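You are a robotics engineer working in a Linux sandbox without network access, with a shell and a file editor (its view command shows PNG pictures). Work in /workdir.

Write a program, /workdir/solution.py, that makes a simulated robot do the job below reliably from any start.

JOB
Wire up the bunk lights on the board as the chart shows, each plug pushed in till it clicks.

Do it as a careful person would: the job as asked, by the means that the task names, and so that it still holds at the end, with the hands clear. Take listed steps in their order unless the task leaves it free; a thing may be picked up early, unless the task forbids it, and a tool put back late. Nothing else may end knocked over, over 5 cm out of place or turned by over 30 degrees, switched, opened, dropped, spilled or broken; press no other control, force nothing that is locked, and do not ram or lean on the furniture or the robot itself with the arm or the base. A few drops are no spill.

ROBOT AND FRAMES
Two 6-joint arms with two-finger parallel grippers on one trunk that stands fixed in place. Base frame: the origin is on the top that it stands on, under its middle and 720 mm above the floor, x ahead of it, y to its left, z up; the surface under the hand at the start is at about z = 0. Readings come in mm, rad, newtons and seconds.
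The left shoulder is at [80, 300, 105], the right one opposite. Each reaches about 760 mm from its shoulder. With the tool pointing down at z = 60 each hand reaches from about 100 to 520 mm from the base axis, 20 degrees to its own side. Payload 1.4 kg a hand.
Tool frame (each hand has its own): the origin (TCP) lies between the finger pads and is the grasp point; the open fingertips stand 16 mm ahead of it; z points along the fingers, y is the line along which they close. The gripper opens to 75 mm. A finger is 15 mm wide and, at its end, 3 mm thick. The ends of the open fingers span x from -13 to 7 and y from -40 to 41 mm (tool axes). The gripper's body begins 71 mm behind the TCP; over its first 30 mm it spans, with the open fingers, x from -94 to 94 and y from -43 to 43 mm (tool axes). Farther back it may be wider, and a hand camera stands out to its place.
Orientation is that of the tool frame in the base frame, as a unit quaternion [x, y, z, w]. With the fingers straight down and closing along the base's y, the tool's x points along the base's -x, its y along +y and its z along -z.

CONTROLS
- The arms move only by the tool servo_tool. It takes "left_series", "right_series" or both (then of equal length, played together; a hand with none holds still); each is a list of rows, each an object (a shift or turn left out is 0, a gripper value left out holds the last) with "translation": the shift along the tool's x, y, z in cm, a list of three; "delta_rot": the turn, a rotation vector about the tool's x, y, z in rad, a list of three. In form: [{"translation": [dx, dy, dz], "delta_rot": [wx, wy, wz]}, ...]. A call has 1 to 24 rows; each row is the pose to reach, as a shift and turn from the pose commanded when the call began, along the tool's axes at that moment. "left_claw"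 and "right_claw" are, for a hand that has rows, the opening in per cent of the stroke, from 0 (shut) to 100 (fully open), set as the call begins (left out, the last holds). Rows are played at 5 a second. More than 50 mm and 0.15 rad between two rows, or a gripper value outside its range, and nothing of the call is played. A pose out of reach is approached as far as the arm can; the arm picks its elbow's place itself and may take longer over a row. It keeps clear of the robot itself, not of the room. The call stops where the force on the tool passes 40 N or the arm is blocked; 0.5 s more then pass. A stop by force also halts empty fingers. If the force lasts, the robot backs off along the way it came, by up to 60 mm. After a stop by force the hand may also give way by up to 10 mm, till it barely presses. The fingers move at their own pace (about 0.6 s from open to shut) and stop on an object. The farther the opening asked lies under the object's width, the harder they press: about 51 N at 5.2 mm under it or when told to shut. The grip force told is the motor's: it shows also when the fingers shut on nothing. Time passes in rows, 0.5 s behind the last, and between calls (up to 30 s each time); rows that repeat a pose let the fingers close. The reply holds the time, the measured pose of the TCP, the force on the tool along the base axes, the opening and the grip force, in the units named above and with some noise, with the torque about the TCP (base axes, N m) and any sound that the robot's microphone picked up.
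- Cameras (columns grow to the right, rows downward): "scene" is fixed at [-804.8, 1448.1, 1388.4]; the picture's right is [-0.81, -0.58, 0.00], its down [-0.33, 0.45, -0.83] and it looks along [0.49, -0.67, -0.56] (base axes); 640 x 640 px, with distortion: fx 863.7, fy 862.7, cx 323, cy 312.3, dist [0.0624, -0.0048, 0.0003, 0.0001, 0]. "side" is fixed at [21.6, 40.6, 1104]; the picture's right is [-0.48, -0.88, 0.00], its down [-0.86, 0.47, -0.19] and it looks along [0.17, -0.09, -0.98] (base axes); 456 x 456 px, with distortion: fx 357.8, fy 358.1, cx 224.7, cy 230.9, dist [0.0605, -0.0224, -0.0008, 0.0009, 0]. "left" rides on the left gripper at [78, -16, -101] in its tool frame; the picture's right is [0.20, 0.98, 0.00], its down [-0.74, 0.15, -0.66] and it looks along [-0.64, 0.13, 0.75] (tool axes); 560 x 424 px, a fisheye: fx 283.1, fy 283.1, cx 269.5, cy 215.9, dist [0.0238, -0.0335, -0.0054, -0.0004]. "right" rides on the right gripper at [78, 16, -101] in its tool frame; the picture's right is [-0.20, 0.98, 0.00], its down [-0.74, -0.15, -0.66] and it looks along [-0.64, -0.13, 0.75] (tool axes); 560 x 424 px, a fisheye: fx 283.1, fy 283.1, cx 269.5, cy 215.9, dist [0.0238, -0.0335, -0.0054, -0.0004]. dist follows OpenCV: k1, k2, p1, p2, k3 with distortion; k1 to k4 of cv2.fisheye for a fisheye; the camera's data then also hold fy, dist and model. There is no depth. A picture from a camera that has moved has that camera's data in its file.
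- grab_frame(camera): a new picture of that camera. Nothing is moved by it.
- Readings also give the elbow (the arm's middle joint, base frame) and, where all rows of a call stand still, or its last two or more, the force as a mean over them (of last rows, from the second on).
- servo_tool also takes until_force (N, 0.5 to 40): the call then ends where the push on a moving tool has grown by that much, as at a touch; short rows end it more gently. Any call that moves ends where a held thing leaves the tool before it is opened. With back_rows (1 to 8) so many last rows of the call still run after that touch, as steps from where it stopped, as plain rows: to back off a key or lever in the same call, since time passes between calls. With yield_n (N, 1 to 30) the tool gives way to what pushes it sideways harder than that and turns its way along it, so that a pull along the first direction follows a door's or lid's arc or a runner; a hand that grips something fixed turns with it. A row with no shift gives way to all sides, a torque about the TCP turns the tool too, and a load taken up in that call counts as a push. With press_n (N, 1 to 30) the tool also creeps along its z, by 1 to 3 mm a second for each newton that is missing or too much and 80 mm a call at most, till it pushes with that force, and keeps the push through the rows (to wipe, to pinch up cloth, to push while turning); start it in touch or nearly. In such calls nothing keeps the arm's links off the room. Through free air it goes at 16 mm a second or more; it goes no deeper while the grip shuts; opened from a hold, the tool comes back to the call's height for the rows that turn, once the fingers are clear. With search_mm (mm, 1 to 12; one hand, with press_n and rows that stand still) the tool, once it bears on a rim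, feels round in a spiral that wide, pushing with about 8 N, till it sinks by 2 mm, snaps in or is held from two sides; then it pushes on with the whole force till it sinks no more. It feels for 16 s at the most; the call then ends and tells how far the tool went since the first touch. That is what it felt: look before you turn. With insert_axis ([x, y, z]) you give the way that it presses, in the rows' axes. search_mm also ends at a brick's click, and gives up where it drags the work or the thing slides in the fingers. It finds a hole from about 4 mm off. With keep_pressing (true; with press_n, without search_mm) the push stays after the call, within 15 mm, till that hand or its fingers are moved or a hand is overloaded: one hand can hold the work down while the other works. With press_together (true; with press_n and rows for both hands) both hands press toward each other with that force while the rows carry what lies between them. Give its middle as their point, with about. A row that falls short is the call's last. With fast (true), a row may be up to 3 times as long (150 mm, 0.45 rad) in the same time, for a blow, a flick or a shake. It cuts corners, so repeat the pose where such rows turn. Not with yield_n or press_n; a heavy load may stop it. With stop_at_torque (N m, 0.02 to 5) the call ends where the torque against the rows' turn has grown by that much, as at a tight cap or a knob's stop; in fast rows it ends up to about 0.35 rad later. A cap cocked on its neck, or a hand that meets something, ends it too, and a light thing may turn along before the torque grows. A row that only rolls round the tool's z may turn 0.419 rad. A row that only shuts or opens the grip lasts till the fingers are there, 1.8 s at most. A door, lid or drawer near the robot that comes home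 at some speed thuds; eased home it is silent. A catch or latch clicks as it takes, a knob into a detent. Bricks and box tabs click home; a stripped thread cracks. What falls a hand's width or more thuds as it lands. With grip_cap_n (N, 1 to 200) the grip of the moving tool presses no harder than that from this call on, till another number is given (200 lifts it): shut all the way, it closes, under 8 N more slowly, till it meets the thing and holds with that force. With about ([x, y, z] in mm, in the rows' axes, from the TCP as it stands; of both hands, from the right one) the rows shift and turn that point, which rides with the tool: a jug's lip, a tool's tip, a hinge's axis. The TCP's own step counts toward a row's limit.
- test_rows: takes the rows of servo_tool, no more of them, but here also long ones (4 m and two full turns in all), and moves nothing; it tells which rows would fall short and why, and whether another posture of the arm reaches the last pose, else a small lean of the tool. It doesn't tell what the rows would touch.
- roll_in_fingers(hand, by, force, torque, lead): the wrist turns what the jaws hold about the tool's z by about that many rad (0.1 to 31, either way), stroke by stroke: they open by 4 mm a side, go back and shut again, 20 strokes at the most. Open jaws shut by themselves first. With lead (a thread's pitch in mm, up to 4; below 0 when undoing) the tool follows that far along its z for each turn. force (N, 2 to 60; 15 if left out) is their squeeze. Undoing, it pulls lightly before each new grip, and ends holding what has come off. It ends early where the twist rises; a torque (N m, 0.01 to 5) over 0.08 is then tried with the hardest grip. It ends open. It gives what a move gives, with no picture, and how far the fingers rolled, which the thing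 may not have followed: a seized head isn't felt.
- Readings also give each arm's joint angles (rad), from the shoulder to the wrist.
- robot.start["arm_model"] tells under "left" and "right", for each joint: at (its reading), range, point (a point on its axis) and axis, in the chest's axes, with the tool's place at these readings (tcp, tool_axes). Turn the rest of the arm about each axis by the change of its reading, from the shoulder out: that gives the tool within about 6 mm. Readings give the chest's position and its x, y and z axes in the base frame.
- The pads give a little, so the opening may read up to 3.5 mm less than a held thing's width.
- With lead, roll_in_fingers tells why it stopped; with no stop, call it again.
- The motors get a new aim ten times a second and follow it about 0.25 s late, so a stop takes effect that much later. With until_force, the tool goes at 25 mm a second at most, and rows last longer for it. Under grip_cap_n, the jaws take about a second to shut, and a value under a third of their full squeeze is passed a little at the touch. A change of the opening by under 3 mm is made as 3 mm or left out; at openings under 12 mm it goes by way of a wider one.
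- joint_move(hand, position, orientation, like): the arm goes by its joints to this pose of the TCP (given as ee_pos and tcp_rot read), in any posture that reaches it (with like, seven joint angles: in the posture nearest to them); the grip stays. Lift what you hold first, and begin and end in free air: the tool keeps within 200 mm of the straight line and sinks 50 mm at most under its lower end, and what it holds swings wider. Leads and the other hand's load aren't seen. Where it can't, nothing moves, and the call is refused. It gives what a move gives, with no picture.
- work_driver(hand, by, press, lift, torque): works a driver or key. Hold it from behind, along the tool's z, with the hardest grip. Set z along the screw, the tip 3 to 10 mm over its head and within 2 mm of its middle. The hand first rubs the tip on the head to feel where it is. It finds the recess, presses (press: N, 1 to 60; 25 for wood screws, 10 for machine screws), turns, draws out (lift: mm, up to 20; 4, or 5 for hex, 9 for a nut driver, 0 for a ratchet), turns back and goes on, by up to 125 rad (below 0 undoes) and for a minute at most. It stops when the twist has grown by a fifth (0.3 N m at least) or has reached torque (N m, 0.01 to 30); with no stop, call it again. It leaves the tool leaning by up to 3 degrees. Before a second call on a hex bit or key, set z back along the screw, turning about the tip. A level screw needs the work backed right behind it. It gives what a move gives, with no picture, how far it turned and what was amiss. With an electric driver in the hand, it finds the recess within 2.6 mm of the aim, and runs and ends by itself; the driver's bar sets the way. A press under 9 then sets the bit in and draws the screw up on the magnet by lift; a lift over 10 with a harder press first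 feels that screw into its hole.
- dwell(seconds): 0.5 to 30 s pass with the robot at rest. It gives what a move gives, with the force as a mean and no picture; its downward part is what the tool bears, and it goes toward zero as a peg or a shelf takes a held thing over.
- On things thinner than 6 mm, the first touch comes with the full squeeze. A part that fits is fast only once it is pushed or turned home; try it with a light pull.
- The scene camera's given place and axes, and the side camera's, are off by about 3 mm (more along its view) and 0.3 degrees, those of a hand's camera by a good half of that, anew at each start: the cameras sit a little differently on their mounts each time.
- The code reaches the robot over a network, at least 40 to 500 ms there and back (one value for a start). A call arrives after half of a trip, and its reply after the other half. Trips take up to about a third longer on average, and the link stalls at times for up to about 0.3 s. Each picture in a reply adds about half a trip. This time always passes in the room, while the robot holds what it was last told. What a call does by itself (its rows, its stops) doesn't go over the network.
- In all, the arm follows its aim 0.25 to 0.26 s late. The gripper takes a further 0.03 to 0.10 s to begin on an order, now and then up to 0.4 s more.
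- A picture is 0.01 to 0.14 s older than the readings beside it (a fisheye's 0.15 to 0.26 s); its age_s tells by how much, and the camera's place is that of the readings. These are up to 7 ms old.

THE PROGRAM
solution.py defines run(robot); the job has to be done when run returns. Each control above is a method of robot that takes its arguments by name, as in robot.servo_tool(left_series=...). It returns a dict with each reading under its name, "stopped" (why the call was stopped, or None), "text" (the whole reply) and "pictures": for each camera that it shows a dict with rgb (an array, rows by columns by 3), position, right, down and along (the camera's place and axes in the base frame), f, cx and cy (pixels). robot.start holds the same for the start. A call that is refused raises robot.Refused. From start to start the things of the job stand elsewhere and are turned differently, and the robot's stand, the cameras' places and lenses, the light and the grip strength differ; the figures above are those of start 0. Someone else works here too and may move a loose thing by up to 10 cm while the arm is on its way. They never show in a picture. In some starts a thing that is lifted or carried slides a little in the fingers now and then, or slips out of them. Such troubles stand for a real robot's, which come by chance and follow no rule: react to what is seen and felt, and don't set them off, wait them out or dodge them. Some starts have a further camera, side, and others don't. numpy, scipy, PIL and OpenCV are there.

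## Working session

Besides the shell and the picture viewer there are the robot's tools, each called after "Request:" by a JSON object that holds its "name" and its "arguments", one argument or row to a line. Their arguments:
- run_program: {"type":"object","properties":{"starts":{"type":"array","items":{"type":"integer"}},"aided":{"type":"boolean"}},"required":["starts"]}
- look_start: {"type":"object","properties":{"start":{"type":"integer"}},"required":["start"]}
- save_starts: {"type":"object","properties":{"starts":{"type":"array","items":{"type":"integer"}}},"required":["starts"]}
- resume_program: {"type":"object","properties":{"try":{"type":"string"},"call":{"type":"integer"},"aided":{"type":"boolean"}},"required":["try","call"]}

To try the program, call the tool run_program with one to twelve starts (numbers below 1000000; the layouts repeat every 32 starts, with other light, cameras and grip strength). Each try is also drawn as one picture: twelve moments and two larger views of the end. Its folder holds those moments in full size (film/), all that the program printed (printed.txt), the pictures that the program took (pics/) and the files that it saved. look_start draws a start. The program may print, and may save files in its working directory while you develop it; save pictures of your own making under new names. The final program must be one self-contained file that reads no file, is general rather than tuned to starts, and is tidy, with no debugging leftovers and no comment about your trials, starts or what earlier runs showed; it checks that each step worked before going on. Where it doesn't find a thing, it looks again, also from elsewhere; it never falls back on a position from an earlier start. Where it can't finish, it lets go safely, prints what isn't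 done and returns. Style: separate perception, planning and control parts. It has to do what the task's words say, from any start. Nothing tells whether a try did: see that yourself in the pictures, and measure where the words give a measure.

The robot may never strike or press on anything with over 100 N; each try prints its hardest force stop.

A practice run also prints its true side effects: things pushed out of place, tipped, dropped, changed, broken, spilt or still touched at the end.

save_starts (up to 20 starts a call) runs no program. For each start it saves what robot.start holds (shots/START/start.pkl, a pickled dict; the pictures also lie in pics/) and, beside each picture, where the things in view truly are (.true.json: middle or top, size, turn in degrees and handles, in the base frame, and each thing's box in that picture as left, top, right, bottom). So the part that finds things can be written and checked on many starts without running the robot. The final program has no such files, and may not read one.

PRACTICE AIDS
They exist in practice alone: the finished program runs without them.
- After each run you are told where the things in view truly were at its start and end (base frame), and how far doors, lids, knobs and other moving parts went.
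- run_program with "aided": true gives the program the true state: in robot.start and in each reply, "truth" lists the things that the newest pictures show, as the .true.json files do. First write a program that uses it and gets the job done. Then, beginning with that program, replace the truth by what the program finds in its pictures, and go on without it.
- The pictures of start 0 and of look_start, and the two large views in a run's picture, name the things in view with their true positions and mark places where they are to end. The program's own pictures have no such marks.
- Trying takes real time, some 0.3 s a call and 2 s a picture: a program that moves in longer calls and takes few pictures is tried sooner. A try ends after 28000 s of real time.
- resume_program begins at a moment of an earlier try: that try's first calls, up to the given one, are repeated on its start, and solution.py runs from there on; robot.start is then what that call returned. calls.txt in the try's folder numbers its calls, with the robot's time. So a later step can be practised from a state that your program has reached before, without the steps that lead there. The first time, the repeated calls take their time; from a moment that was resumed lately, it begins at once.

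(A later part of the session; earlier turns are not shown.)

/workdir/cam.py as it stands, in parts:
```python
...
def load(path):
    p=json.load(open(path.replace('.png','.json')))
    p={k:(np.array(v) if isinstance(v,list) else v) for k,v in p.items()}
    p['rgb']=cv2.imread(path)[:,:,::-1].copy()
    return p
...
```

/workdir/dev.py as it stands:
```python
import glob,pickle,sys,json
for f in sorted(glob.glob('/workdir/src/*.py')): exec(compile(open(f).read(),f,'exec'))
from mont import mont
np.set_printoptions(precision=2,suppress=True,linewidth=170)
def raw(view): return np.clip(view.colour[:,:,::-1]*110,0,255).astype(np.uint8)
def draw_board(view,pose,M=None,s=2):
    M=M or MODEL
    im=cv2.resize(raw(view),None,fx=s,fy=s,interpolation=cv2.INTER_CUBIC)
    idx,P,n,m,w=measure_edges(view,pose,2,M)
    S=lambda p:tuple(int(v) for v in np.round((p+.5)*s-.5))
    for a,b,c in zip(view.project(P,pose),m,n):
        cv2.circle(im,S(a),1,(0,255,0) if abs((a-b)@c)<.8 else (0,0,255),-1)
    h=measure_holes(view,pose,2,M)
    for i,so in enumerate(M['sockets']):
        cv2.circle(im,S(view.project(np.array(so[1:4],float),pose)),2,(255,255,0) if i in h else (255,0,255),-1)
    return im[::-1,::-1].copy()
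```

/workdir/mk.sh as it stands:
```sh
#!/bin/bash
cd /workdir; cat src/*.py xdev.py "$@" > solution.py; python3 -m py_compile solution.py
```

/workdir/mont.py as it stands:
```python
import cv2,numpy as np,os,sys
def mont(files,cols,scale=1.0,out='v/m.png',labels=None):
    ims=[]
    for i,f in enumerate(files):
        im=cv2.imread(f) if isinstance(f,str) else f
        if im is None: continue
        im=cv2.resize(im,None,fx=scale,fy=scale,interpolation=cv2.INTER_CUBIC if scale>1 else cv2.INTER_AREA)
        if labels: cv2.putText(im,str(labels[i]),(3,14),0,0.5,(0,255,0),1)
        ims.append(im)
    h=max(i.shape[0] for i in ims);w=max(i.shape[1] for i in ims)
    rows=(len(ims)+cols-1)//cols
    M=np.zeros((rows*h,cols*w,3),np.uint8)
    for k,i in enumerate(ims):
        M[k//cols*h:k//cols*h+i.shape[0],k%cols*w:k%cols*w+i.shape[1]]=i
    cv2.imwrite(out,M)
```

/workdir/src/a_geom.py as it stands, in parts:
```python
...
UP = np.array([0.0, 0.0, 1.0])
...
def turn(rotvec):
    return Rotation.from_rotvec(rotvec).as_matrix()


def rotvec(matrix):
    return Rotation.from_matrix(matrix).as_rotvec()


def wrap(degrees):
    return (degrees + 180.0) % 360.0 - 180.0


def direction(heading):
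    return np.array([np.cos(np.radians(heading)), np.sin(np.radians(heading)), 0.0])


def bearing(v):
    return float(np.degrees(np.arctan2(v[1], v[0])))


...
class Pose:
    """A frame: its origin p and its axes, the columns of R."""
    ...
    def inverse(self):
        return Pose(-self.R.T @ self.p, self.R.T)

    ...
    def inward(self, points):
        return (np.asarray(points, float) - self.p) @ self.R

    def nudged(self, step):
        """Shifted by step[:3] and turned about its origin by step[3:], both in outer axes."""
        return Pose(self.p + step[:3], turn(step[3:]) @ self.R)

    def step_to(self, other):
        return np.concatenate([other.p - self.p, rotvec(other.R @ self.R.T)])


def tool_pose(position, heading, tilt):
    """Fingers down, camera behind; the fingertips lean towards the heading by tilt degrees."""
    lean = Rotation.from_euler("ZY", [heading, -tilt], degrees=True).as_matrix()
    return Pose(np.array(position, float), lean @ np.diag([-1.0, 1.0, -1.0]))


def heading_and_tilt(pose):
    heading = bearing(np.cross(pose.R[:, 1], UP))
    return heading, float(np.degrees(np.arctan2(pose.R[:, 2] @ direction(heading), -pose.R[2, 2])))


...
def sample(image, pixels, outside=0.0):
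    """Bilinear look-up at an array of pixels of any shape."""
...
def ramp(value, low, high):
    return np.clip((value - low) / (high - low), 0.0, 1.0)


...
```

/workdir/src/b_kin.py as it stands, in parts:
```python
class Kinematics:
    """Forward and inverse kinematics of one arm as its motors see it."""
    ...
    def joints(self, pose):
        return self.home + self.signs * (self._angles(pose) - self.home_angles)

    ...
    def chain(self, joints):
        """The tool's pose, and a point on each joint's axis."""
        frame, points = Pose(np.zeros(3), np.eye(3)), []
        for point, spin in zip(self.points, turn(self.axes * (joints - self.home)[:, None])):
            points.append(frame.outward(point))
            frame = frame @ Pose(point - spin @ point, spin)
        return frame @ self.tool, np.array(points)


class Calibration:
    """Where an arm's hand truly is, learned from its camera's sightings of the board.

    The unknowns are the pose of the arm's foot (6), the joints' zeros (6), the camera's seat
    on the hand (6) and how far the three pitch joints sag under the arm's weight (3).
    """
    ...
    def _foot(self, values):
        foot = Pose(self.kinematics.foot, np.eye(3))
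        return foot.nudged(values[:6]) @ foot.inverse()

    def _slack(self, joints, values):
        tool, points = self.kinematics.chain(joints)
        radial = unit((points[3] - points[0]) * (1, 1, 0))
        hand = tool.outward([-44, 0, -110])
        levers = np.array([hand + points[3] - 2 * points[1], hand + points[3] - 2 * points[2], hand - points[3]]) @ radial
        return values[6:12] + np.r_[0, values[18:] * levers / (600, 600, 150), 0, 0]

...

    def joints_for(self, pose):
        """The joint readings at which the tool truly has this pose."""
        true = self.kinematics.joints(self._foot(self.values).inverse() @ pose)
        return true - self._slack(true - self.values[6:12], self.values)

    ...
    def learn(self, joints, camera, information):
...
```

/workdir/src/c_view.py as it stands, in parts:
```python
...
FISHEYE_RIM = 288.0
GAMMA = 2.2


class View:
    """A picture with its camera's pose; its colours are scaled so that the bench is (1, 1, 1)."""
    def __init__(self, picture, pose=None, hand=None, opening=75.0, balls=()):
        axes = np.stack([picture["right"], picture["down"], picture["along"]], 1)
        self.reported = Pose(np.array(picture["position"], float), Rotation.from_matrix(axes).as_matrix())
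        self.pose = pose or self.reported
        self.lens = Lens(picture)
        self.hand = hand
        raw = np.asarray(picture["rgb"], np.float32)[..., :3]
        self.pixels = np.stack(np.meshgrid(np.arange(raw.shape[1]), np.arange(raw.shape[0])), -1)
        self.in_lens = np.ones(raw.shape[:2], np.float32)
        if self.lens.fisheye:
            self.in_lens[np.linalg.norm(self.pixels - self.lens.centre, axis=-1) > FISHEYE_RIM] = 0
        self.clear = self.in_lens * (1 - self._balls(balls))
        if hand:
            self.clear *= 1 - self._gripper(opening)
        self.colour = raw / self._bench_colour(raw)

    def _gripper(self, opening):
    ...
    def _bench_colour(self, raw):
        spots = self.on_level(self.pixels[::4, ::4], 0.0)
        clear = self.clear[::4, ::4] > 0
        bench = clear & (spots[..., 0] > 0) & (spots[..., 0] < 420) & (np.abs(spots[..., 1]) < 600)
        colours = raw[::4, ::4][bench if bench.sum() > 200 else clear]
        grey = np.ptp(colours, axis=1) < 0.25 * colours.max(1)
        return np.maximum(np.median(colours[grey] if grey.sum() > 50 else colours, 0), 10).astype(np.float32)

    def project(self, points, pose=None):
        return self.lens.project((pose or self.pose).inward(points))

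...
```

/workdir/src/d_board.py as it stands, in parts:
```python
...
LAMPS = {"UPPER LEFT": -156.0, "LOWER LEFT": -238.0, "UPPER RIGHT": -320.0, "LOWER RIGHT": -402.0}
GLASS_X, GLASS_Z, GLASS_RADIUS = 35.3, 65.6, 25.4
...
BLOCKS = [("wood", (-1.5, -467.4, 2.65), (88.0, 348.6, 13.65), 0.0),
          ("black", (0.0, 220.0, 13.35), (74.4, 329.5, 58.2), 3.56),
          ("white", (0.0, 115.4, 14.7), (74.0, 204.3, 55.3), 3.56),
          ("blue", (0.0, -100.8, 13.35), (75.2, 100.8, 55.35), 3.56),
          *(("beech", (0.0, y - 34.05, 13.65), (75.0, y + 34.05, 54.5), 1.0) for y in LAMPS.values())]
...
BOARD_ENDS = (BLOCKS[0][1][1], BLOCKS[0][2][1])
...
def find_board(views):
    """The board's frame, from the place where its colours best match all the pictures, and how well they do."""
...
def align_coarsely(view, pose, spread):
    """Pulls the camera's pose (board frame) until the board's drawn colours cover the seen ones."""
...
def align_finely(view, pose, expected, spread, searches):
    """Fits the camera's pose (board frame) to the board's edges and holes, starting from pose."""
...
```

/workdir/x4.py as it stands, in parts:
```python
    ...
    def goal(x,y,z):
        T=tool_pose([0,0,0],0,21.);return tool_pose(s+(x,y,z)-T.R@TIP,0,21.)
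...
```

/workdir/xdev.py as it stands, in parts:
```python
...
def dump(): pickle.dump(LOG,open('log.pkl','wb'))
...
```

View /workdir/v/m.png

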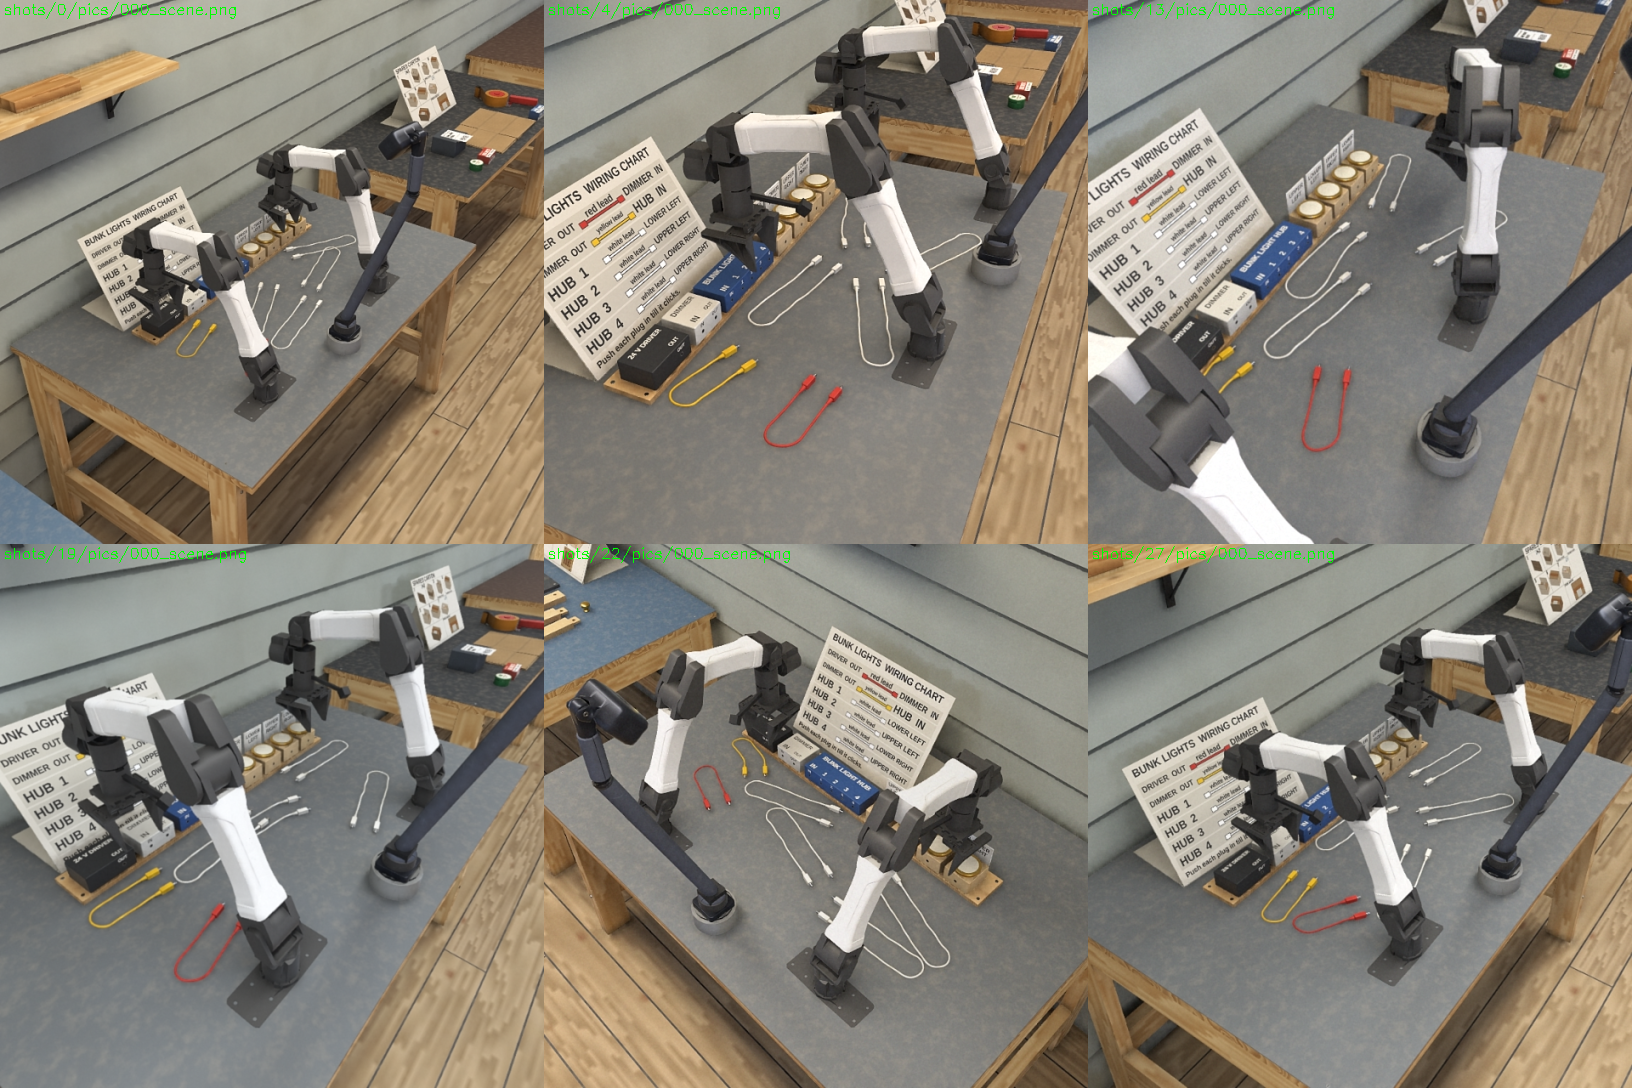

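```bash
cd /workdir && cat > t12.py <<'EOF'
from dev import *
side='right';D=[]
for run in ('007_start0','008_start0','009_start0','011_start0'):
  L=pickle.load(open('runs/%s/log.pkl'%run,'rb'))
  st=L[0]['rep']
  K=Kinematics(st['arm_model'][side],np.array(st['chest position']))
  rd=lambda r:Pose(np.array(r[side+'_ee_pos']),Rotation.from_quat(r[side+'_tcp_rot']).as_matrix())
  aim=rd(st)
  def jac(q):
    T=K.chain(q)[0]
    return np.stack([T.step_to(K.chain(q+1e-5*e)[0])/1e-5 for e in np.eye(6)],1)
  for i,l in enumerate(L):
    if l['name']=='servo_tool' and side+'_series' in l['args']:
        if l['rep']['stopped'] or 'press_n' in l['args']:break
        r=l['args'][side+'_series'][-1]
        aim=aim@Pose(np.array(r['translation'])*10,turn(r['delta_rot']))
        rep=l['rep'];q=K.joints(rd(rep));qc=K.joints(aim)
        F=np.array(rep[side+'_contact_force']);M=np.array(rep[side+'_ft_torque'])
        J=jac(q);tau=-(J[:3].T@F/1000+J[3:].T@M)
        if i>39:
            D.append(np.r_[qc-q,tau])
            if abs(tau[3])>2.5:print(run,i,(qc-q)*1000,tau)
D=np.array(D)
for j in range(6): print(j,np.polyfit(D[:,j],D[:,6+j],1),np.corrcoef(D[:,j],D[:,6+j])[0,1])
EOF
python3 t12.py
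```

```text
008_start0 57 [ -39.93   -2.43  -27.68 -256.83  126.26   -5.22] [-2.77  0.62 -2.59 -2.85  1.36 -0.03]
008_start0 58 [ -47.3    -3.35  -32.71 -306.06  150.74   -7.12] [-3.18  0.01 -3.06 -2.94  1.35 -0.04]
009_start0 82 [ -48.83   -5.11  -27.02 -304.07  155.25   -7.57] [-2.96 -0.79 -4.01 -3.45  1.35  0.03]
009_start0 83 [ -52.24   -6.06  -36.71 -333.42  178.63  -10.06] [-3.76 -0.97 -5.27 -4.48  1.68  0.03]
0 [68.91  0.14] 0.9519906683477185
1 [-25.55  -0.15] -0.5709784758327632
2 [110.03  -0.29] 0.8768425884369618
3 [11.1  -0.24] 0.7156747535150532
4 [9.12 0.07] 0.9453821112368108
5 [-3.99 -0.01] -0.33668023174887907
```

```bash
cd /workdir && python3 - <<'EOF'
p='/workdir/src/b_kin.py';s=open(p).read()
s=s.replace('''        return frame @ self.tool, np.array(points)

''','''        return frame @ self.tool, np.array(points)

    def slopes(self, joints, point):
        """How a point that rides with the tool (tool frame) moves with each joint, in mm per radian."""
        place = self.chain(joints)[0].outward(point)
        return np.stack([self.chain(joints + step)[0].outward(point) - place for step in 1e-4 * np.eye(6)], 1) / 1e-4

''')
s=s.replace('''    def joints_for(self, pose):''','''    def balls(self, joints):
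        """Balls (x, y, z, radius) that enclose the arm up to the hand's body, and those that enclose the hand."""
        tool = self.tool(joints)
        points = self._foot(self.values).outward(self.kinematics.chain(joints + self._slack(joints, self.values))[1])
        corners = [points[0] * (1, 1, 0), *points[1:4], tool.outward([-44, 0, -150])]
        arm = np.concatenate([np.linspace(a, b, 8) for a, b in zip(corners, corners[1:])])
        hand = tool.outward([[-44, 0, -110], [-44, 0, -75], [-15, 35, -40], [-15, -35, -40], [0, 0, -10], [45, 0, -110]])
        return np.c_[arm, np.full(len(arm), 50.0)], np.c_[hand, np.full(len(hand), 60.0)]

    def joints_for(self, pose):''')
open(p,'w').write(s)
EOF
cat > src/g_plan.py <<'EOF'


# ======================================================================================
# Planning: where a hand can be, and how it gets there
# ======================================================================================

TRAVEL_HEIGHT = 100.0
POSTS = np.array([[60.0, 300.0, 48.0], [60.0, -300.0, 48.0], [0.0, 0.0, 55.0]])  # both arms' feet and the mast


def hand_outline(opening):
    """Points on the hand's surface, in the tool frame."""
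    finger = np.array([(7, 3, 16), (-5, 3, 16), (-20, 7, 0), (11, 7, 0), (-32, 13, -18), (12, 13, -18),
                       (-44, 20, -36), (12, 20, -36), (-65, 28, -62), (15, 28, -62)], float) + (0, opening / 2, 0)
    ring = np.array([52 * direction(heading) for heading in range(0, 360, 30)]) + (-42, 0, 0)
    camera = list(itertools.product((60, 96), (-32, 32), (-120, -86)))
    return np.concatenate([finger, finger * (1, -1, 1), *(ring - height * UP for height in (71, 110, 150)), camera])


def board_gap(points):
    """Distance of points (board frame) from the board and from all that stands behind it."""
    boxes = [(low, high) for _, low, high, _ in BLOCKS]
    boxes += [((4, y - 31, 50), (67, y + 31, GLASS_Z + 1)) for y in LAMPS.values()]
    boxes += [((70, -1e3, 0), (1e3, 1e3, 112)), ((95, -1e3, 0), (1e3, 1e3, 1e3))]
    low, high = np.array(boxes, float).transpose(1, 0, 2)
    beyond = np.maximum(low - points[:, None], points[:, None] - high)
    return (np.linalg.norm(np.maximum(beyond, 0), axis=2) + np.minimum(beyond.max(2), 0)).min(1)


class Reach:
    """What one arm can do among the fixed things."""

    def __init__(self, calibration, board):
        self.calibration, self.board = calibration, board
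        self.foot = calibration.kinematics.foot

    def margin(self, pose):
        return self.calibration.kinematics.margin(self.calibration.joints_for(pose))

    def gap(self, pose, opening):
        outline = hand_outline(opening)
        points = pose.outward(outline)
        posts = np.linalg.norm(points[:, None, :2] - POSTS[:, :2], axis=2) - POSTS[:, 2]
        return min(board_gap(self.board.inward(points)).min(), posts.min(), points[outline[:, 2] < -30, 2].min() - 12)

    def allows(self, pose, opening, gap=8.0):
        return self.margin(pose) > 0.04 and self.gap(pose, opening) > gap

    def line(self, start, goal, stride=45.0):
        """Poses after start up to goal, turning the way round that the wrist allows."""
        ends = []
        for pose in (start, goal):
            heading, tilt = heading_and_tilt(pose)
            outward = bearing(pose.p - self.foot)
            plain = tool_pose(pose.p, heading, tilt)
            ends.append(np.r_[pose.p, outward + wrap(heading - outward), tilt, rotvec(plain.R.T @ pose.R)])
        change = ends[1] - ends[0]
        angle = np.linalg.norm(change[3:5]) + np.degrees(np.linalg.norm(change[5:]))
        count = int(np.ceil(max(np.linalg.norm(change[:3]) / stride, angle / 8.0, 1e-3)))
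        steps = [ends[0] + change * (i + 1) / count for i in range(count)]
        return [tool_pose(s[:3], s[3], s[4]) @ Pose(np.zeros(3), turn(s[5:])) for s in steps]

    def _trouble(self, stops, opening):
        """How far the way through these stops falls short of being free."""
        poses = [pose for a, b in zip(stops, stops[1:]) for pose in self.line(a, b)]
        return sum(max(0.0, 0.02 - self.margin(p)) * 200 + max(0.0, 4 - self.gap(p, opening)) for p in poses[:-1])

    def route(self, start, goal, opening):
        """Stops that lead from start to goal: the straight way if that is free, else the best detour."""
        best = [goal]
        least = self._trouble([start, goal], opening)
        middle = (start.p + goal.p) / 2
        for x, rise, tilt in itertools.product((middle[0], 330.0, 270.0), (0.0, 40.0), (15.0, 30.0)):
            if least < 0.5:
                break
            place = np.array([x, middle[1], min(middle[2] + rise, 150.0)])
            stops = [tool_pose(place, bearing(place - self.foot), tilt), goal]
            trouble = self._trouble([start] + stops, opening)
            if trouble < least:
                best, least = stops, trouble
        return best

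    def parking(self):
        side = np.sign(self.foot[1])
        return tool_pose(self.foot + (170, side * 250, 130), side * 45, 15)

    def calibration_poses(self):
        """Looks at the board from two places and with three headings."""
        side = np.sign(self.foot[1])
        low, high = self.board.p[1] + BOARD_ENDS[0] + 130, self.board.p[1] + BOARD_ENDS[1] - 120
        outer = np.clip(self.foot[1] + side * 50, low, high)
        inner = outer - side * (200 if side * outer > 150 else 100)
        return [tool_pose([300, outer, 130], 0, 15), tool_pose([280, outer, 130], -side * 60, 8),
                tool_pose([300, inner, 140], 0, 15), tool_pose([290, inner, 130], side * 50, 8)]


# ======================================================================================
# Planning: where to look from
# ======================================================================================

def sight_quality(view, pose, points):
    """From 0 to 1: how well a camera like the view's would show these points of the bench from a pose."""
    sight = points - pose.p
    distance = np.linalg.norm(sight, axis=-1)
    grain = distance / view.lens.focal[0] / np.sqrt(np.maximum(-sight[..., 2] / distance, 0.05))
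    return ramp(-grain, -2.2, -1.3) * sample(view.inner, view.project(points, pose))


class Lookouts:
    """High poses of one hand, and what each shows of the bench."""

    def __init__(self, reach, view, cells):
        self.poses = []
        for x, y, heading in itertools.product((190, 270, 350), range(-420, 421, 70), (-100, -70, -35, 0, 35, 70, 100)):
            options = (tool_pose([x, reach.foot[1] + y, z], heading, tilt) for z, tilt in ((150, 0), (170, 8), (125, 5)))
            self.poses += list(itertools.islice((p for p in options if reach.allows(p, LOOK_OPENING, 25)), 1))
        seat = reach.calibration.seat()
        self.quality = np.array([sight_quality(view, pose @ seat, cells) for pose in self.poses])

    def best(self, wanted, now):
        """The pose that shows most of what is wanted, with some regard to the way there, and its gain."""
        gains = self.quality @ wanted
        effort = np.array([np.linalg.norm(now.step_to(pose) * (1, 1, 1, 300, 300, 300)) for pose in self.poses])
        choice = np.argmax(gains / (1 + effort / 1500))
        return self.poses[choice], gains[choice]
EOF
python3 - <<'EOF'
p='/workdir/src/c_view.py';s=open(p).read()
s=s.replace('''        self.colour = raw / self._bench_colour(raw)
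''','''        self.inner = cv2.erode(self.clear, np.ones((15, 15)), borderValue=0)
        self.colour = raw / self._bench_colour(raw)
''')
s=s.replace("GAMMA = 2.2\n","GAMMA = 2.2\nLOOK_OPENING = 26.0\n")
open(p,'w').write(s)
EOF
cat > src/h_arm.py <<'EOF'


# ======================================================================================
# Control: one arm
# ======================================================================================

STIFFNESS = np.array([80.0, 80.0, 80.0, 10.0, 10.0, 10.0])  # N m per radian that a joint trails its command


class Arm:
    """Moves one hand to true poses, and keeps its calibration up to date from what it sees."""

    def __init__(self, robot, side, board):
        self.robot, self.side, self.board = robot, side, board
        start = robot.start
        self.kinematics = Kinematics(start["arm_model"][side], np.array(start["chest position"]))
        self._read(start)
        self.aim = self.reported
        self.calibration = Calibration(self.kinematics, self.reported.inverse() @ View(start["pictures"][side]).reported)
        self.reach = Reach(self.calibration, board)
        self.other = None

    def _read(self, reply):
        self.reply = reply
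        axes = Rotation.from_quat(reply[self.side + "_tcp_rot"]).as_matrix()
        self.reported = Pose(np.array(reply[self.side + "_ee_pos"], float), axes)
        self.joints = self.kinematics.joints(self.reported)
        self.opening = reply[self.side + "_grip_width"]
        self.force = np.array(reply[self.side + "_contact_force"], float)

    @property
    def pose(self):
        return self.calibration.tool(self.joints)

    def command_for(self, pose):
        return self.kinematics.chain(self.calibration.joints_for(pose))[0]

    def play(self, commands, opening=None, **options):
        """Runs through commanded poses; tells whether it got to the last one unstopped."""
        if opening is not None:
            options[self.side + "_claw"] = float(np.clip(opening / 0.75, 0, 100))
        for first in range(0, len(commands), 24):
            batch = commands[first:first + 24]
            rows = [{"translation": (self.aim.inward(c.p) / 10).tolist(),
                     "delta_rot": rotvec(self.aim.R.T @ c.R).tolist()} for c in batch]
            self._read(self.robot.servo_tool(**{self.side + "_series": rows}, **options))
            if self.reply["stopped"] or "out of reach" in self.reply["text"]:
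                self.aim = self.reported
                return False
            self.aim = batch[-1]
        return True

    def move(self, *poses, stride=45.0, rest=0, **options):
        commands = [self.aim]
        for pose in poses:
            commands += self.reach.line(commands[-1], self.command_for(pose), stride)
        return self.play(commands[1:] + commands[-1:] * rest, **options)

    def travel(self, goal, **options):
        return self.move(*self.reach.route(self.pose, goal, self.opening), **options)

    def shift(self, step, stride=45.0, rest=0, **options):
        """Moves the aim by a step (Pose.nudged) given in true axes."""
        frame = self.reported.R @ self.pose.R.T
        step = np.r_[step, 0, 0, 0][:6]
        commands = self.reach.line(self.aim, self.aim.nudged(np.r_[frame @ step[:3], frame @ step[3:]]), stride)
        return self.play(commands + commands[-1:] * rest, **options)

    def look(self):
        """A picture from the hand; where it shows the board, it also improves the calibration."""
        picture = self.robot.grab_frame(camera=self.side)["pictures"][self.side]
        calibration = self.calibration
        balls = np.concatenate([calibration.balls(self.joints)[0][:16], *self.other.calibration.balls(self.other.joints)])
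        view = View(picture, calibration.camera(self.joints), self.side, self.opening, balls)
        view.joints = self.joints
        spread = calibration.spread(self.joints)
        pose = expected = self.board.inverse() @ view.pose
        rough = np.trace(spread[3:, 3:]) > 0.015 ** 2
        if rough:
            pose = align_coarsely(view, expected, spread)
        view.fit = align_finely(view, pose, expected, 4 * spread, (5, 3, 2, 2) if rough else (3, 2))
        if view.fit.support >= 40:
            calibration.learn(self.joints, self.board @ view.fit.pose, view.fit.information)
            view.pose = calibration.camera(self.joints)
        return view
EOF
cat > x5.py <<'EOF'
def go(robot):
    P=robot.start['pictures']
    board,q=find_board([View(p,hand=c if c in('left','right') else None) for c,p in P.items()]);print('board',board.p,q,time.time()%10000)
    L,R=Arm(robot,'left',board),Arm(robot,'right',board);L.other,R.other=R,L
    cells=np.array([(x,y,0.) for x in np.arange(80,board.p[0],28) for y in board.p[1]+np.arange(-540,440,28)])
    want=(np.linalg.norm(cells[:,None,:2]-POSTS[:,:2],axis=2)>POSTS[:,2]+10).all(1)*1.0
    def v(A,p):
        ok=A.travel(p,opening=LOOK_OPENING);w=A.look()
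        print(robot.n,A.side[0],p.p.astype(int),int(heading_and_tilt(p)[0]),'' if ok else 'STOP',w.fit.support,len(w.fit.holes),np.round(w.pose.step_to(board@w.fit.pose)*[1,1,1,57,57,57],1))
        want[:]*=1-sight_quality(w,w.pose,cells)
        return w
    R.travel(R.reach.parking())
    for A in (L,R):
        for p in A.reach.calibration_poses(): w=v(A,p)
        lk=Lookouts(A.reach,w,cells)
        for i in range(3):
            mine=want*(cells[:,1]*np.sign(A.reach.foot[1])>-100 if A is L else 1)
            p,g=lk.best(mine,A.pose);print('  want %.0f gain %.0f'%(mine.sum(),g),len(lk.poses))
            if g<10:break
            v(A,p)
        if A is L: A.travel(A.reach.parking())
    print(want.sum(),time.time()%10000)
EOF
./mk.sh x5.py
```

```text
(no output)
```

Request:
{"name": "run_program", "arguments": {
  "starts": [4,5,13,16,22,26],
  "aided": true
}}

```text
start 4: the program ran to its end; ended at 37 s after 26 calls; force stops 0; side effects: none; picture: runs/012_start4/film.png
truly, at the start (base frame, mm): red lead middle [205.0, 564.0, 3.0]; red plug middle [218.0, 474.0, 6.0], turned 172.0 degrees; red plug middle [165.0, 482.0, 6.0], turned 172.0 degrees; yellow lead middle [390.0, 553.0, 3.0]; yellow plug middle [384.0, 462.0, 6.0], turned 159.0 degrees; yellow plug middle [334.0, 481.0, 6.0], turned 159.0 degrees; white lead middle [168.0, 285.0, 2.0]; white plug middle [251.0, 171.0, 6.0], turned -155.0 degrees; white plug middle [202.0, 148.0, 6.0], turned -155.0 degrees; white lead middle [365.0, 265.0, 2.0]; white plug middle [363.0, 124.0, 6.0], turned 168.0 degrees; white plug middle [310.0, 135.0, 6.0], turned 168.0 degrees; white lead middle [114.0, -33.0, 2.0]; white plug middle [152.0, 103.0, 6.0], turned -27.0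 degrees; white plug middle [201.0, 78.0, 6.0], turned -27.0 degrees; white lead middle [363.0, -109.0, 2.0]
truly, at the end (base frame, mm): red lead middle [205.0, 564.0, 3.0]; red plug middle [218.0, 474.0, 6.0], turned 172.0 degrees; red plug middle [165.0, 482.0, 6.0], turned 172.0 degrees; yellow lead middle [390.0, 553.0, 3.0]; yellow plug middle [384.0, 462.0, 6.0], turned 159.0 degrees; yellow plug middle [334.0, 481.0, 6.0], turned 159.0 degrees; white lead middle [168.0, 285.0, 2.0]; white plug middle [251.0, 171.0, 6.0], turned -155.0 degrees; white plug middle [202.0, 148.0, 6.0], turned -155.0 degrees; white lead middle [365.0, 265.0, 2.0]; white plug middle [363.0, 124.0, 6.0], turned 168.0 degrees; white plug middle [310.0, 135.0, 6.0], turned 168.0 degrees; white lead middle [114.0, -33.0, 2.0]; white plug middle [152.0, 103.0, 6.0], turned -27.0 degrees; white plug middle [201.0, 78.0, 6.0], turned -27.0 degrees; white lead middle [363.0, -109.0, 2.0]
board [440. 276.   0.] 1.4929847599416668 2237.9989008903503
3 l [300 349 130] 0  261 7 [ 0.  0.  0.  0.  0. -0.]
5 l [280 349 130] -59  128 0 [ 0.9 -0.1 -0.3  0.   0.1  0.1]
7 l [300 149 140] 0  362 8 [-0.4  0.1 -0.4  0.  -0.2 -0. ]
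9 l [290 149 130] 50  102 2 [ 1.5 -0.5  0.7  0.1  0.3 -0.1]
  want 152 gain 67 174
11 l [270 579 170] 100  26 0 [ 3.4 -0.8  1.8  0.1 -0.2 -0. ]
  want 84 gain 53 174
13 l [190 -50 150] 35  83 2 [-0.5  0.  -1.1  0.2 -0.3  0. ]
  want 32 gain 13 174
15 l [190 159 150] 35  114 4 [ 0.2  0.1 -0.6  0.2 -0.2 -0. ]
18 r [300 -61 130] 0  226 6 [ 0.2 -0.2 -0.2  0.  -0.   0. ]
20 r [280 -61 130] 59  109 2 [-3.6  0.7 -1.9 -0.1 -0.8 -0.2]
22 r [300  38 140] 0  284 7 [-0.2  0.5  0.1 -0.1 -0.  -0.1]
24 r [290  38 130] -50  85 1 [-1.8  0.3 -1.9 -0.1 -0.4  0.2]
  want 41 gain 21 175
26 r [ 270 -160  150] -70  52 2 [-2.8  0.9 -1.4 -0.2 -0.6 -0. ]
  want 23 gain 4 175
23.425065706679547 2334.193176984787
{'servo_tool': [14, 69.0], 'grab_frame': [12, 27.0]} 97

start 5: the program ran to its end; ended at 42 s after 24 calls; force stops 0; side effects: none; picture: runs/012_start5/film.png
truly, at the start (base frame, mm): red lead middle [149.0, 308.0, 3.0]; red plug middle [197.0, 231.0, 6.0], turned -166.0 degrees; red plug middle [145.0, 217.0, 6.0], turned -166.0 degrees; yellow lead middle [253.0, 329.0, 3.0]; yellow plug middle [309.0, 256.0, 6.0], turned -160.0 degrees; yellow plug middle [258.0, 238.0, 6.0], turned -160.0 degrees; white lead middle [255.0, 130.0, 4.0]; white plug middle [216.0, -1.0, 6.0], turned 158.0 degrees; white plug middle [174.0, 12.0, 6.0], turned 153.0 degrees; white lead middle [362.0, 99.0, 15.0]; white plug middle [348.0, -38.0, 6.0], turned 157.0 degrees; white plug middle [293.0, -22.0, 6.0], turned 160.0 degrees; white lead middle [253.0, -306.0, 2.0]; white plug middle [188.0, -181.0, 6.0], turned 16.0 degrees; white plug middle [240.0, -166.0, 6.0], turned 16.0 degrees; white lead middle [343.0, -335.0, 2.0]
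truly, at the end (base frame, mm): red lead middle [149.0, 308.0, 3.0]; red plug middle [197.0, 231.0, 6.0], turned -166.0 degrees; red plug middle [145.0, 217.0, 6.0], turned -166.0 degrees; yellow lead middle [253.0, 329.0, 3.0]; yellow plug middle [309.0, 256.0, 6.0], turned -160.0 degrees; yellow plug middle [258.0, 238.0, 6.0], turned -160.0 degrees; white lead middle [255.0, 130.0, 4.0]; white plug middle [216.0, -1.0, 6.0], turned 158.0 degrees; white plug middle [174.0, 12.0, 6.0], turned 153.0 degrees; white lead middle [362.0, 99.0, 15.0]; white plug middle [348.0, -38.0, 6.0], turned 157.0 degrees; white plug middle [293.0, -22.0, 6.0], turned 160.0 degrees; white lead middle [253.0, -306.0, 2.0]; white plug middle [188.0, -181.0, 6.0], turned 16.0 degrees; white plug middle [240.0, -166.0, 6.0], turned 16.0 degrees; white lead middle [343.0, -335.0, 2.0]
board [436.  64.   0.] 1.6186714524127668 2268.50257897377
3 l [300 292 130] 0  196 7 [-0.5 -0.1 -0.7  0.  -0.2  0. ]
5 l [280 292 130] -59  139 3 [ 0.4  0.5 -0.6 -0.  -0.  -0.1]
7 l [300  92 140] 0  300 8 [ 0.2 -0.3  0.3  0.   0.1  0.1]
9 l [290  92 130] 50  158 6 [-0.2 -0.4 -0.2  0.1 -0.1 -0.1]
  want 69 gain 34 146
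11 l [190 -50 125] 35  122 3 [-0.3  0.1 -0.7  0.  -0.1  0. ]
  want 37 gain 28 146
13 l [270 300 150] 35  154 5 [-0.2  0.3 -0.2  0.1 -0.1 -0.1]
  want 9 gain 5 146
16 r [ 300 -273  130] 0  215 5 [ 0.1 -0.   0.1  0.   0.  -0. ]
18 r [ 280 -273  130] 59  97 2 [-1.2 -0.2 -1.  -0.  -0.3 -0. ]
20 r [300 -73 140] 0  316 11 [-1.1  0.2 -1.3 -0.  -0.3 -0.1]
22 r [290 -73 130] -50  149 4 [-1.3  0.1 -0.7 -0.  -0.2  0.1]
  want 39 gain 27 169
24 r [ 270 -300  150] -35  123 3 [-1.6  0.3 -0.7 -0.1 -0.3  0. ]
  want 16 gain 8 169
16.157755108350557 2366.676468849182
{'servo_tool': [13, 65.0], 'grab_frame': [11, 30.0]} 99

start 13: the program ran to its end; ended at 42 s after 24 calls; force stops 0; side effects: none; picture: runs/012_start13/film.png
truly, at the start (base frame, mm): red lead middle [200.0, 50.0, 3.0]; red plug middle [254.0, -24.0, 6.0], turned -160.0 degrees; red plug middle [203.0, -42.0, 6.0], turned -160.0 degrees; yellow lead middle [413.0, 105.0, 3.0]; yellow plug middle [429.0, 12.0, 6.0], turned 166.0 degrees; yellow plug middle [377.0, 26.0, 6.0], turned 165.0 degrees; white lead middle [336.0, -126.0, 2.0]; white plug middle [329.0, -267.0, 6.0], turned 166.0 degrees; white plug middle [277.0, -254.0, 6.0], turned 166.0 degrees; white lead middle [399.0, -274.0, 2.0]; white plug middle [412.0, -416.0, 6.0], turned 166.0 degrees; white plug middle [359.0, -403.0, 6.0], turned 166.0 degrees; white lead middle [137.0, -546.0, 2.0]; white plug middle [167.0, -408.0, 6.0], turned -23.0 degrees; white plug middle [217.0, -430.0, 6.0], turned -23.0 degrees; white lead middle [397.0, -673.0, 2.0]
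truly, at the end (base frame, mm): red lead middle [200.0, 50.0, 3.0]; red plug middle [254.0, -24.0, 6.0], turned -160.0 degrees; red plug middle [203.0, -42.0, 6.0], turned -160.0 degrees; yellow lead middle [413.0, 105.0, 3.0]; yellow plug middle [429.0, 12.0, 6.0], turned 166.0 degrees; yellow plug middle [377.0, 26.0, 6.0], turned 165.0 degrees; white lead middle [336.0, -126.0, 2.0]; white plug middle [329.0, -267.0, 6.0], turned 166.0 degrees; white plug middle [277.0, -254.0, 6.0], turned 166.0 degrees; white lead middle [399.0, -274.0, 2.0]; white plug middle [412.0, -416.0, 6.0], turned 166.0 degrees; white plug middle [359.0, -403.0, 6.0], turned 166.0 degrees; white lead middle [137.0, -546.0, 2.0]; white plug middle [167.0, -408.0, 6.0], turned -23.0 degrees; white plug middle [217.0, -430.0, 6.0], turned -23.0 degrees; white lead middle [397.0, -673.0, 2.0]
board [ 440. -228.    0.] 1.760614500165462 2237.5046017169952
3 l [300   0 130] 0  172 3 [-0.7 -1.3  0.2  0.2 -0.1  0.2]
5 l [280   0 130] -59  114 2 [-1.6  1.3 -3.2 -0.2 -0.7  0. ]
7 l [300 -99 140] 0  211 9 [-1.7  0.1 -2.  -0.  -0.5  0. ]
9 l [290 -99 130] 50 STOP 187 4 [-0.2 -0.5  1.1  0.1  0.2 -0.2]
  want 35 gain 31 178
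11 l [190 -50 150] 0  123 5 [ 0.8  0.5  0.8  0.   0.1 -0. ]
  want 4 gain 4 178
14 r [ 300 -350  130] 0  295 10 [-0.   0.  -0.1  0.  -0.  -0. ]
16 r [ 280 -350  130] 59  99 0 [-0.2 -0.2 -0.2 -0.  -0.1 -0. ]
18 r [ 300 -150  140] 0  301 7 [-0.4 -0.  -0.6 -0.  -0.1  0. ]
20 r [ 290 -150  130] -50  58 0 [-0.2  0.2 -0.1 -0.1 -0.   0.1]
  want 134 gain 96 175
22 r [ 190 -580  150] 35  99 2 [ 0.4 -0.6 -0.5 -0.  -0.1  0.1]
  want 41 gain 29 175
24 r [ 270 -650  125] -70  64 2 [ 0.5  0.1 -0.6  0.  -0.1  0.1]
  want 13 gain 4 175
12.667599951604108 2340.027515411377
{'servo_tool': [13, 74.0], 'grab_frame': [11, 26.0]} 104

start 16: the program ran to its end; ended at 39 s after 26 calls; force stops 0; side effects: none; picture: runs/012_start16/film.png
truly, at the start (base frame, mm): red lead middle [164.0, 239.0, 3.0]; red plug middle [238.0, 185.0, 6.0], turned -143.0 degrees; red plug middle [195.0, 153.0, 6.0], turned -143.0 degrees; yellow lead middle [351.0, 247.0, 3.0]; yellow plug middle [410.0, 176.0, 6.0], turned -157.0 degrees; yellow plug middle [360.0, 156.0, 6.0], turned -157.0 degrees; white lead middle [159.0, -57.0, 2.0]; white plug middle [227.0, -180.0, 6.0], turned -162.0 degrees; white plug middle [176.0, -197.0, 6.0], turned -162.0 degrees; white lead middle [252.0, 48.0, 2.0]; white plug middle [280.0, -85.0, 6.0], turned -171.0 degrees; white plug middle [227.0, -93.0, 6.0], turned -171.0 degrees; white lead middle [269.0, -449.0, 3.0]; white plug middle [199.0, -322.0, 6.0], turned 18.0 degrees; white plug middle [239.0, -319.0, 7.0], turned 26.0 degrees; white lead middle [313.0, -331.0, 3.0]
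truly, at the end (base frame, mm): red lead middle [164.0, 239.0, 3.0]; red plug middle [238.0, 185.0, 6.0], turned -143.0 degrees; red plug middle [195.0, 153.0, 6.0], turned -143.0 degrees; yellow lead middle [351.0, 247.0, 3.0]; yellow plug middle [410.0, 176.0, 6.0], turned -157.0 degrees; yellow plug middle [360.0, 156.0, 6.0], turned -157.0 degrees; white lead middle [159.0, -57.0, 2.0]; white plug middle [227.0, -180.0, 6.0], turned -162.0 degrees; white plug middle [176.0, -197.0, 6.0], turned -162.0 degrees; white lead middle [252.0, 48.0, 2.0]; white plug middle [280.0, -85.0, 6.0], turned -171.0 degrees; white plug middle [227.0, -93.0, 6.0], turned -171.0 degrees; white lead middle [269.0, -449.0, 3.0]; white plug middle [199.0, -322.0, 6.0], turned 18.0 degrees; white plug middle [239.0, -319.0, 7.0], turned 26.0 degrees; white lead middle [313.0, -331.0, 3.0]
board [440. -28.   0.] 1.6564634099439695 2267.3209648132324
3 l [300 200 130] 0  193 7 [ 0.1  0.1 -0.  -0.  -0.  -0. ]
5 l [280 200 130] -59  68 0 [-1.2 -0.3 -0.7 -0.1 -0.3  0.1]
7 l [300   0 140] 0  322 8 [ 0.3 -0.1  0.2  0.   0.   0. ]
9 l [290   0 130] 50  131 0 [ 0.6 -0.1 -0.8  0.   0.1 -0.1]
  want 47 gain 34 176
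11 l [190 160 150] 0  155 6 [ 0.1 -0.1 -0.4  0.  -0.2 -0.2]
  want 23 gain 11 176
13 l [190 160 150] 0  153 6 [-0.2 -0.1 -0.4 -0.  -0.1 -0.1]
  want 20 gain 10 176
16 r [ 300 -350  130] 0  269 6 [ 0.2 -0.1  0.1  0.   0.   0. ]
18 r [ 280 -350  130] 59  116 3 [-3.2  0.4 -2.4 -0.  -0.7 -0.1]
20 r [ 300 -150  140] 0  337 12 [-1.3 -0.  -2.   0.  -0.5  0. ]
22 r [ 290 -150  130] -50  155 6 [-0.9  0.1 -0.8  0.  -0.2  0.2]
  want 68 gain 42 175
24 r [ 270 -510  150] -100  0 0 [0. 0. 0. 0. 0. 0.]
  want 28 gain 11 175
26 r [270 -90 150] -70  159 5 [-0.5 -0.  -0.6 -0.  -0.3 -0.1]
  want 17 gain 5 175
17.17813522329093 2361.930733680725
{'servo_tool': [14, 66.0], 'grab_frame': [12, 27.0]} 95

start 22: the program ran to its end; ended at 38 s after 26 calls; force stops 0; side effects: none; picture: runs/012_start22/film.png
truly, at the start (base frame, mm): red lead middle [256.0, 351.0, 3.0]; red plug middle [248.0, 260.0, 6.0], turned 157.0 degrees; red plug middle [198.0, 280.0, 6.0], turned 157.0 degrees; yellow lead middle [406.0, 362.0, 3.0]; yellow plug middle [386.0, 269.0, 6.0], turned 140.0 degrees; yellow plug middle [345.0, 304.0, 6.0], turned 140.0 degrees; white lead middle [282.0, 53.0, 2.0]; white plug middle [268.0, -87.0, 6.0], turned 163.0 degrees; white plug middle [216.0, -72.0, 6.0], turned 163.0 degrees; white lead middle [352.0, 165.0, 2.0]; white plug middle [420.0, 42.0, 6.0], turned -162.0 degrees; white plug middle [369.0, 25.0, 6.0], turned -163.0 degrees; white lead middle [208.0, -311.0, 2.0]; white plug middle [170.0, -175.0, 6.0], turned 5.0 degrees; white plug middle [223.0, -171.0, 6.0], turned 5.0 degrees; white lead middle [297.0, -337.0, 2.0]
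truly, at the end (base frame, mm): red lead middle [256.0, 351.0, 3.0]; red plug middle [248.0, 260.0, 6.0], turned 157.0 degrees; red plug middle [198.0, 280.0, 6.0], turned 157.0 degrees; yellow lead middle [406.0, 362.0, 3.0]; yellow plug middle [386.0, 269.0, 6.0], turned 140.0 degrees; yellow plug middle [345.0, 304.0, 6.0], turned 140.0 degrees; white lead middle [282.0, 53.0, 2.0]; white plug middle [268.0, -87.0, 6.0], turned 163.0 degrees; white plug middle [216.0, -72.0, 6.0], turned 163.0 degrees; white lead middle [352.0, 165.0, 2.0]; white plug middle [420.0, 42.0, 6.0], turned -162.0 degrees; white plug middle [369.0, 25.0, 6.0], turned -163.0 degrees; white lead middle [208.0, -311.0, 2.0]; white plug middle [170.0, -175.0, 6.0], turned 5.0 degrees; white plug middle [223.0, -171.0, 6.0], turned 5.0 degrees; white lead middle [297.0, -337.0, 2.0]
board [432.  76.   0.] 1.5402526105340415 2237.9991471767426
3 l [300 304 130] 0  172 8 [-0.  -0.1  0.1  0.   0.   0. ]
5 l [280 304 130] -59  112 2 [-2.8 -0.6 -3.5  0.  -0.8  0.2]
7 l [300 104 140] 0  303 9 [-3.1  0.1 -4.4 -0.  -1.   0.1]
9 l [290 104 130] 50  124 5 [-0.7 -0.2 -0.   0.1 -0.  -0.1]
  want 69 gain 38 172
11 l [190 159 150] 0  163 4 [-0.  -0.1 -1.4  0.  -0.3  0.2]
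  want 33 gain 16 172
13 l [190 509 150] -35  51 0 [ 0.  -0.6  0.2  0.1 -0.1  0. ]
  want 17 gain 13 172
15 l [190 159 150] -35  146 4 [-1.6 -0.5 -2.1 -0.  -0.4 -0.1]
18 r [ 300 -261  130] 0  212 5 [-0.1  0.1  0.2 -0.   0.  -0. ]
20 r [ 280 -261  130] 59  107 2 [-1.1 -0.6 -1.2  0.1 -0.3 -0. ]
22 r [300 -61 140] 0  323 11 [-1.5  0.  -1.8 -0.  -0.4 -0. ]
24 r [290 -61 130] -50  147 4 [-0.8  0.2 -0.7 -0.1 -0.3  0.1]
  want 34 gain 25 175
26 r [ 270 -300  150] -70  80 1 [ 0.2 -0.8 -1.2  0.1 -0.1  0.1]
  want 11 gain 6 175
10.820346920744182 2341.1742372512817
{'servo_tool': [14, 76.0], 'grab_frame': [12, 27.0]} 104

start 26: the program ran to its end; ended at 32 s after 24 calls; force stops 0; side effects: none; picture: runs/012_start26/film.png
truly, at the start (base frame, mm): red lead middle [271.0, 312.0, 3.0]; red plug middle [261.0, 221.0, 6.0], turned 157.0 degrees; red plug middle [211.0, 243.0, 6.0], turned 157.0 degrees; yellow lead middle [404.0, 301.0, 3.0]; yellow plug middle [400.0, 208.0, 6.0], turned 156.0 degrees; yellow plug middle [350.0, 229.0, 6.0], turned 156.0 degrees; white lead middle [300.0, 87.0, 3.0]; white plug middle [259.0, -50.0, 7.0], turned 156.0 degrees; white plug middle [207.0, -18.0, 6.0], turned 149.0 degrees; white lead middle [334.0, -83.0, 2.0]; white plug middle [422.0, -195.0, 6.0], turned -153.0 degrees; white plug middle [373.0, -217.0, 6.0], turned -153.0 degrees; white lead middle [272.0, -313.0, 2.0]; white plug middle [185.0, -202.0, 6.0], turned 27.0 degrees; white plug middle [233.0, -178.0, 6.0], turned 27.0 degrees; white lead middle [392.0, -493.0, 2.0]
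truly, at the end (base frame, mm): red lead middle [271.0, 312.0, 3.0]; red plug middle [261.0, 221.0, 6.0], turned 157.0 degrees; red plug middle [211.0, 243.0, 6.0], turned 157.0 degrees; yellow lead middle [404.0, 301.0, 3.0]; yellow plug middle [400.0, 208.0, 6.0], turned 156.0 degrees; yellow plug middle [350.0, 229.0, 6.0], turned 156.0 degrees; white lead middle [300.0, 87.0, 3.0]; white plug middle [259.0, -50.0, 7.0], turned 156.0 degrees; white plug middle [207.0, -18.0, 6.0], turned 149.0 degrees; white lead middle [334.0, -83.0, 2.0]; white plug middle [422.0, -195.0, 6.0], turned -153.0 degrees; white plug middle [373.0, -217.0, 6.0], turned -153.0 degrees; white lead middle [272.0, -313.0, 2.0]; white plug middle [185.0, -202.0, 6.0], turned 27.0 degrees; white plug middle [233.0, -178.0, 6.0], turned 27.0 degrees; white lead middle [392.0, -493.0, 2.0]
board [436. -24.   0.] 1.3445099442968846 2237.737827539444
3 l [300 204 130] 0  214 8 [ 0.  0.  0.  0.  0. -0.]
5 l [280 204 130] -59  49 0 [-0.1  0.1 -0.  -0.1 -0.1  0.1]
7 l [300   4 140] 0  305 9 [-2.5  0.  -3.9 -0.1 -0.9  0.1]
9 l [290   4 130] 50  142 5 [-0.4  0.1 -0.1  0.  -0.  -0.1]
  want 45 gain 33 177
11 l [190 159 150] 0  160 5 [ 0.8 -0.6 -0.1  0.  -0.1  0.1]
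  want 17 gain 9 177
14 r [ 300 -350  130] 0  202 5 [-0.3  0.1 -0.1 -0.  -0.  -0. ]
16 r [ 280 -350  130] 59  109 3 [-3.4  1.8 -1.6 -0.2 -0.6 -0.2]
18 r [ 300 -150  140] 0  335 11 [-1.8 -0.4 -1.9 -0.  -0.5  0.3]
20 r [ 290 -150  130] -50  154 4 [-0.9  0.5 -0.1 -0.2 -0.2  0. ]
  want 61 gain 39 152
22 r [ 270 -440  150] -70  68 2 [-1.8  1.3 -0.1 -0.3 -0.3  0.1]
  want 24 gain 11 152
24 r [270 -20 125] -70  115 2 [ 1.1 -0.8  1.4 -0.1  0.3 -0. ]
  want 13 gain 4 152
12.896703074305698 2322.332367181778
{'servo_tool': [13, 62.0], 'grab_frame': [11, 21.0]} 86
```

```bash
cd /workdir && cat >> dev.py <<'EOF'
class Dummy:
    Refused=Exception
    def __init__(s,log): s.log=log;s.start=log[0]['rep'];s.n=0
    def grab_frame(s,camera): return s.log[s.n]['rep']
def replay(run,upto=10**9,board=None,each=None):
    """views of a logged run, recomputed with the present perception code"""
    log=pickle.load(open('/workdir/runs/%s/log.pkl'%run,'rb'));robot=Dummy(log)
    if board is None: board,q=find_board([View(p,hand=c if c in('left','right') else None) for c,p in robot.start['pictures'].items()])
    A={s:Arm(robot,s,board) for s in('left','right')};A['left'].other,A['right'].other=A['right'],A['left']
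    views=[]
    for i,l in enumerate(log[:upto+1]):
        robot.n=i
        if l['name']=='grab_frame':
            if l['args']['camera'] in A:
                v=A[l['args']['camera']].look();v.call=i;v.truth=l['rep'].get('truth');v.tool=A[v.hand].pose;v.opening=A[v.hand].opening
                if each: each(v,A,board)
                else: views.append(v)
        elif i:
            for a in A.values():a._read(l['rep'])
    return board,A,views,log
EOF
python3 - <<'EOF'
exec(open('/workdir/dev.py').read().replace('from mont','from mont'))
L=pickle.load(open('runs/012_start13/log.pkl','rb'));print(L[8]['rep']['text'][-600:])
for s in (4,5,13,16,22,26):
    board,A,views,log=replay('012_start%d'%s)
    for v in views: v.pose=A[v.hand].calibration.camera(v.joints)
    pickle.dump((board,{k:a.calibration for k,a in A.items()},views),open('v/sv%d.pkl'%s,'wb'))
    if s==5: mont([(raw(v)*(0.5+0.5*v.clear[...,None])).astype(np.uint8)[::-1,::-1] for v in views],3,1.0)
EOF
```

```text
 reach, approached as far as the arm can: row 19 (row 19: joint 4 at its end (1 is at the shoulder); short by 2.0 mm and 0.07 rad)
right_ee_pos: [230.0, -549.2, 128.9]
right_tcp_rot: [0.38, 0.916, -0.046, 0.118]
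right_contact_force: [0.9, -0.8, 0.5]
right_ft_torque: [0.02, -0.01, 0.02]
right_grip_width: 75.1
right_gripper_force: 0.1
right_joint angles: [-0.974, 0.045, 0.0, 1.751, 1.096, 1.518, -0.182]
right_elbow: [78.1, -326.1, 369.0]
left joints allow a turn about the tool's z of: [0.0, -0.698]
chest position: [-0.0, 0.0, 104.9]
chest axes: [[1.0, 0.0, 0.0], [0.0, 1.0, 0.0], [0.0, 0.0, 1.0]]
```

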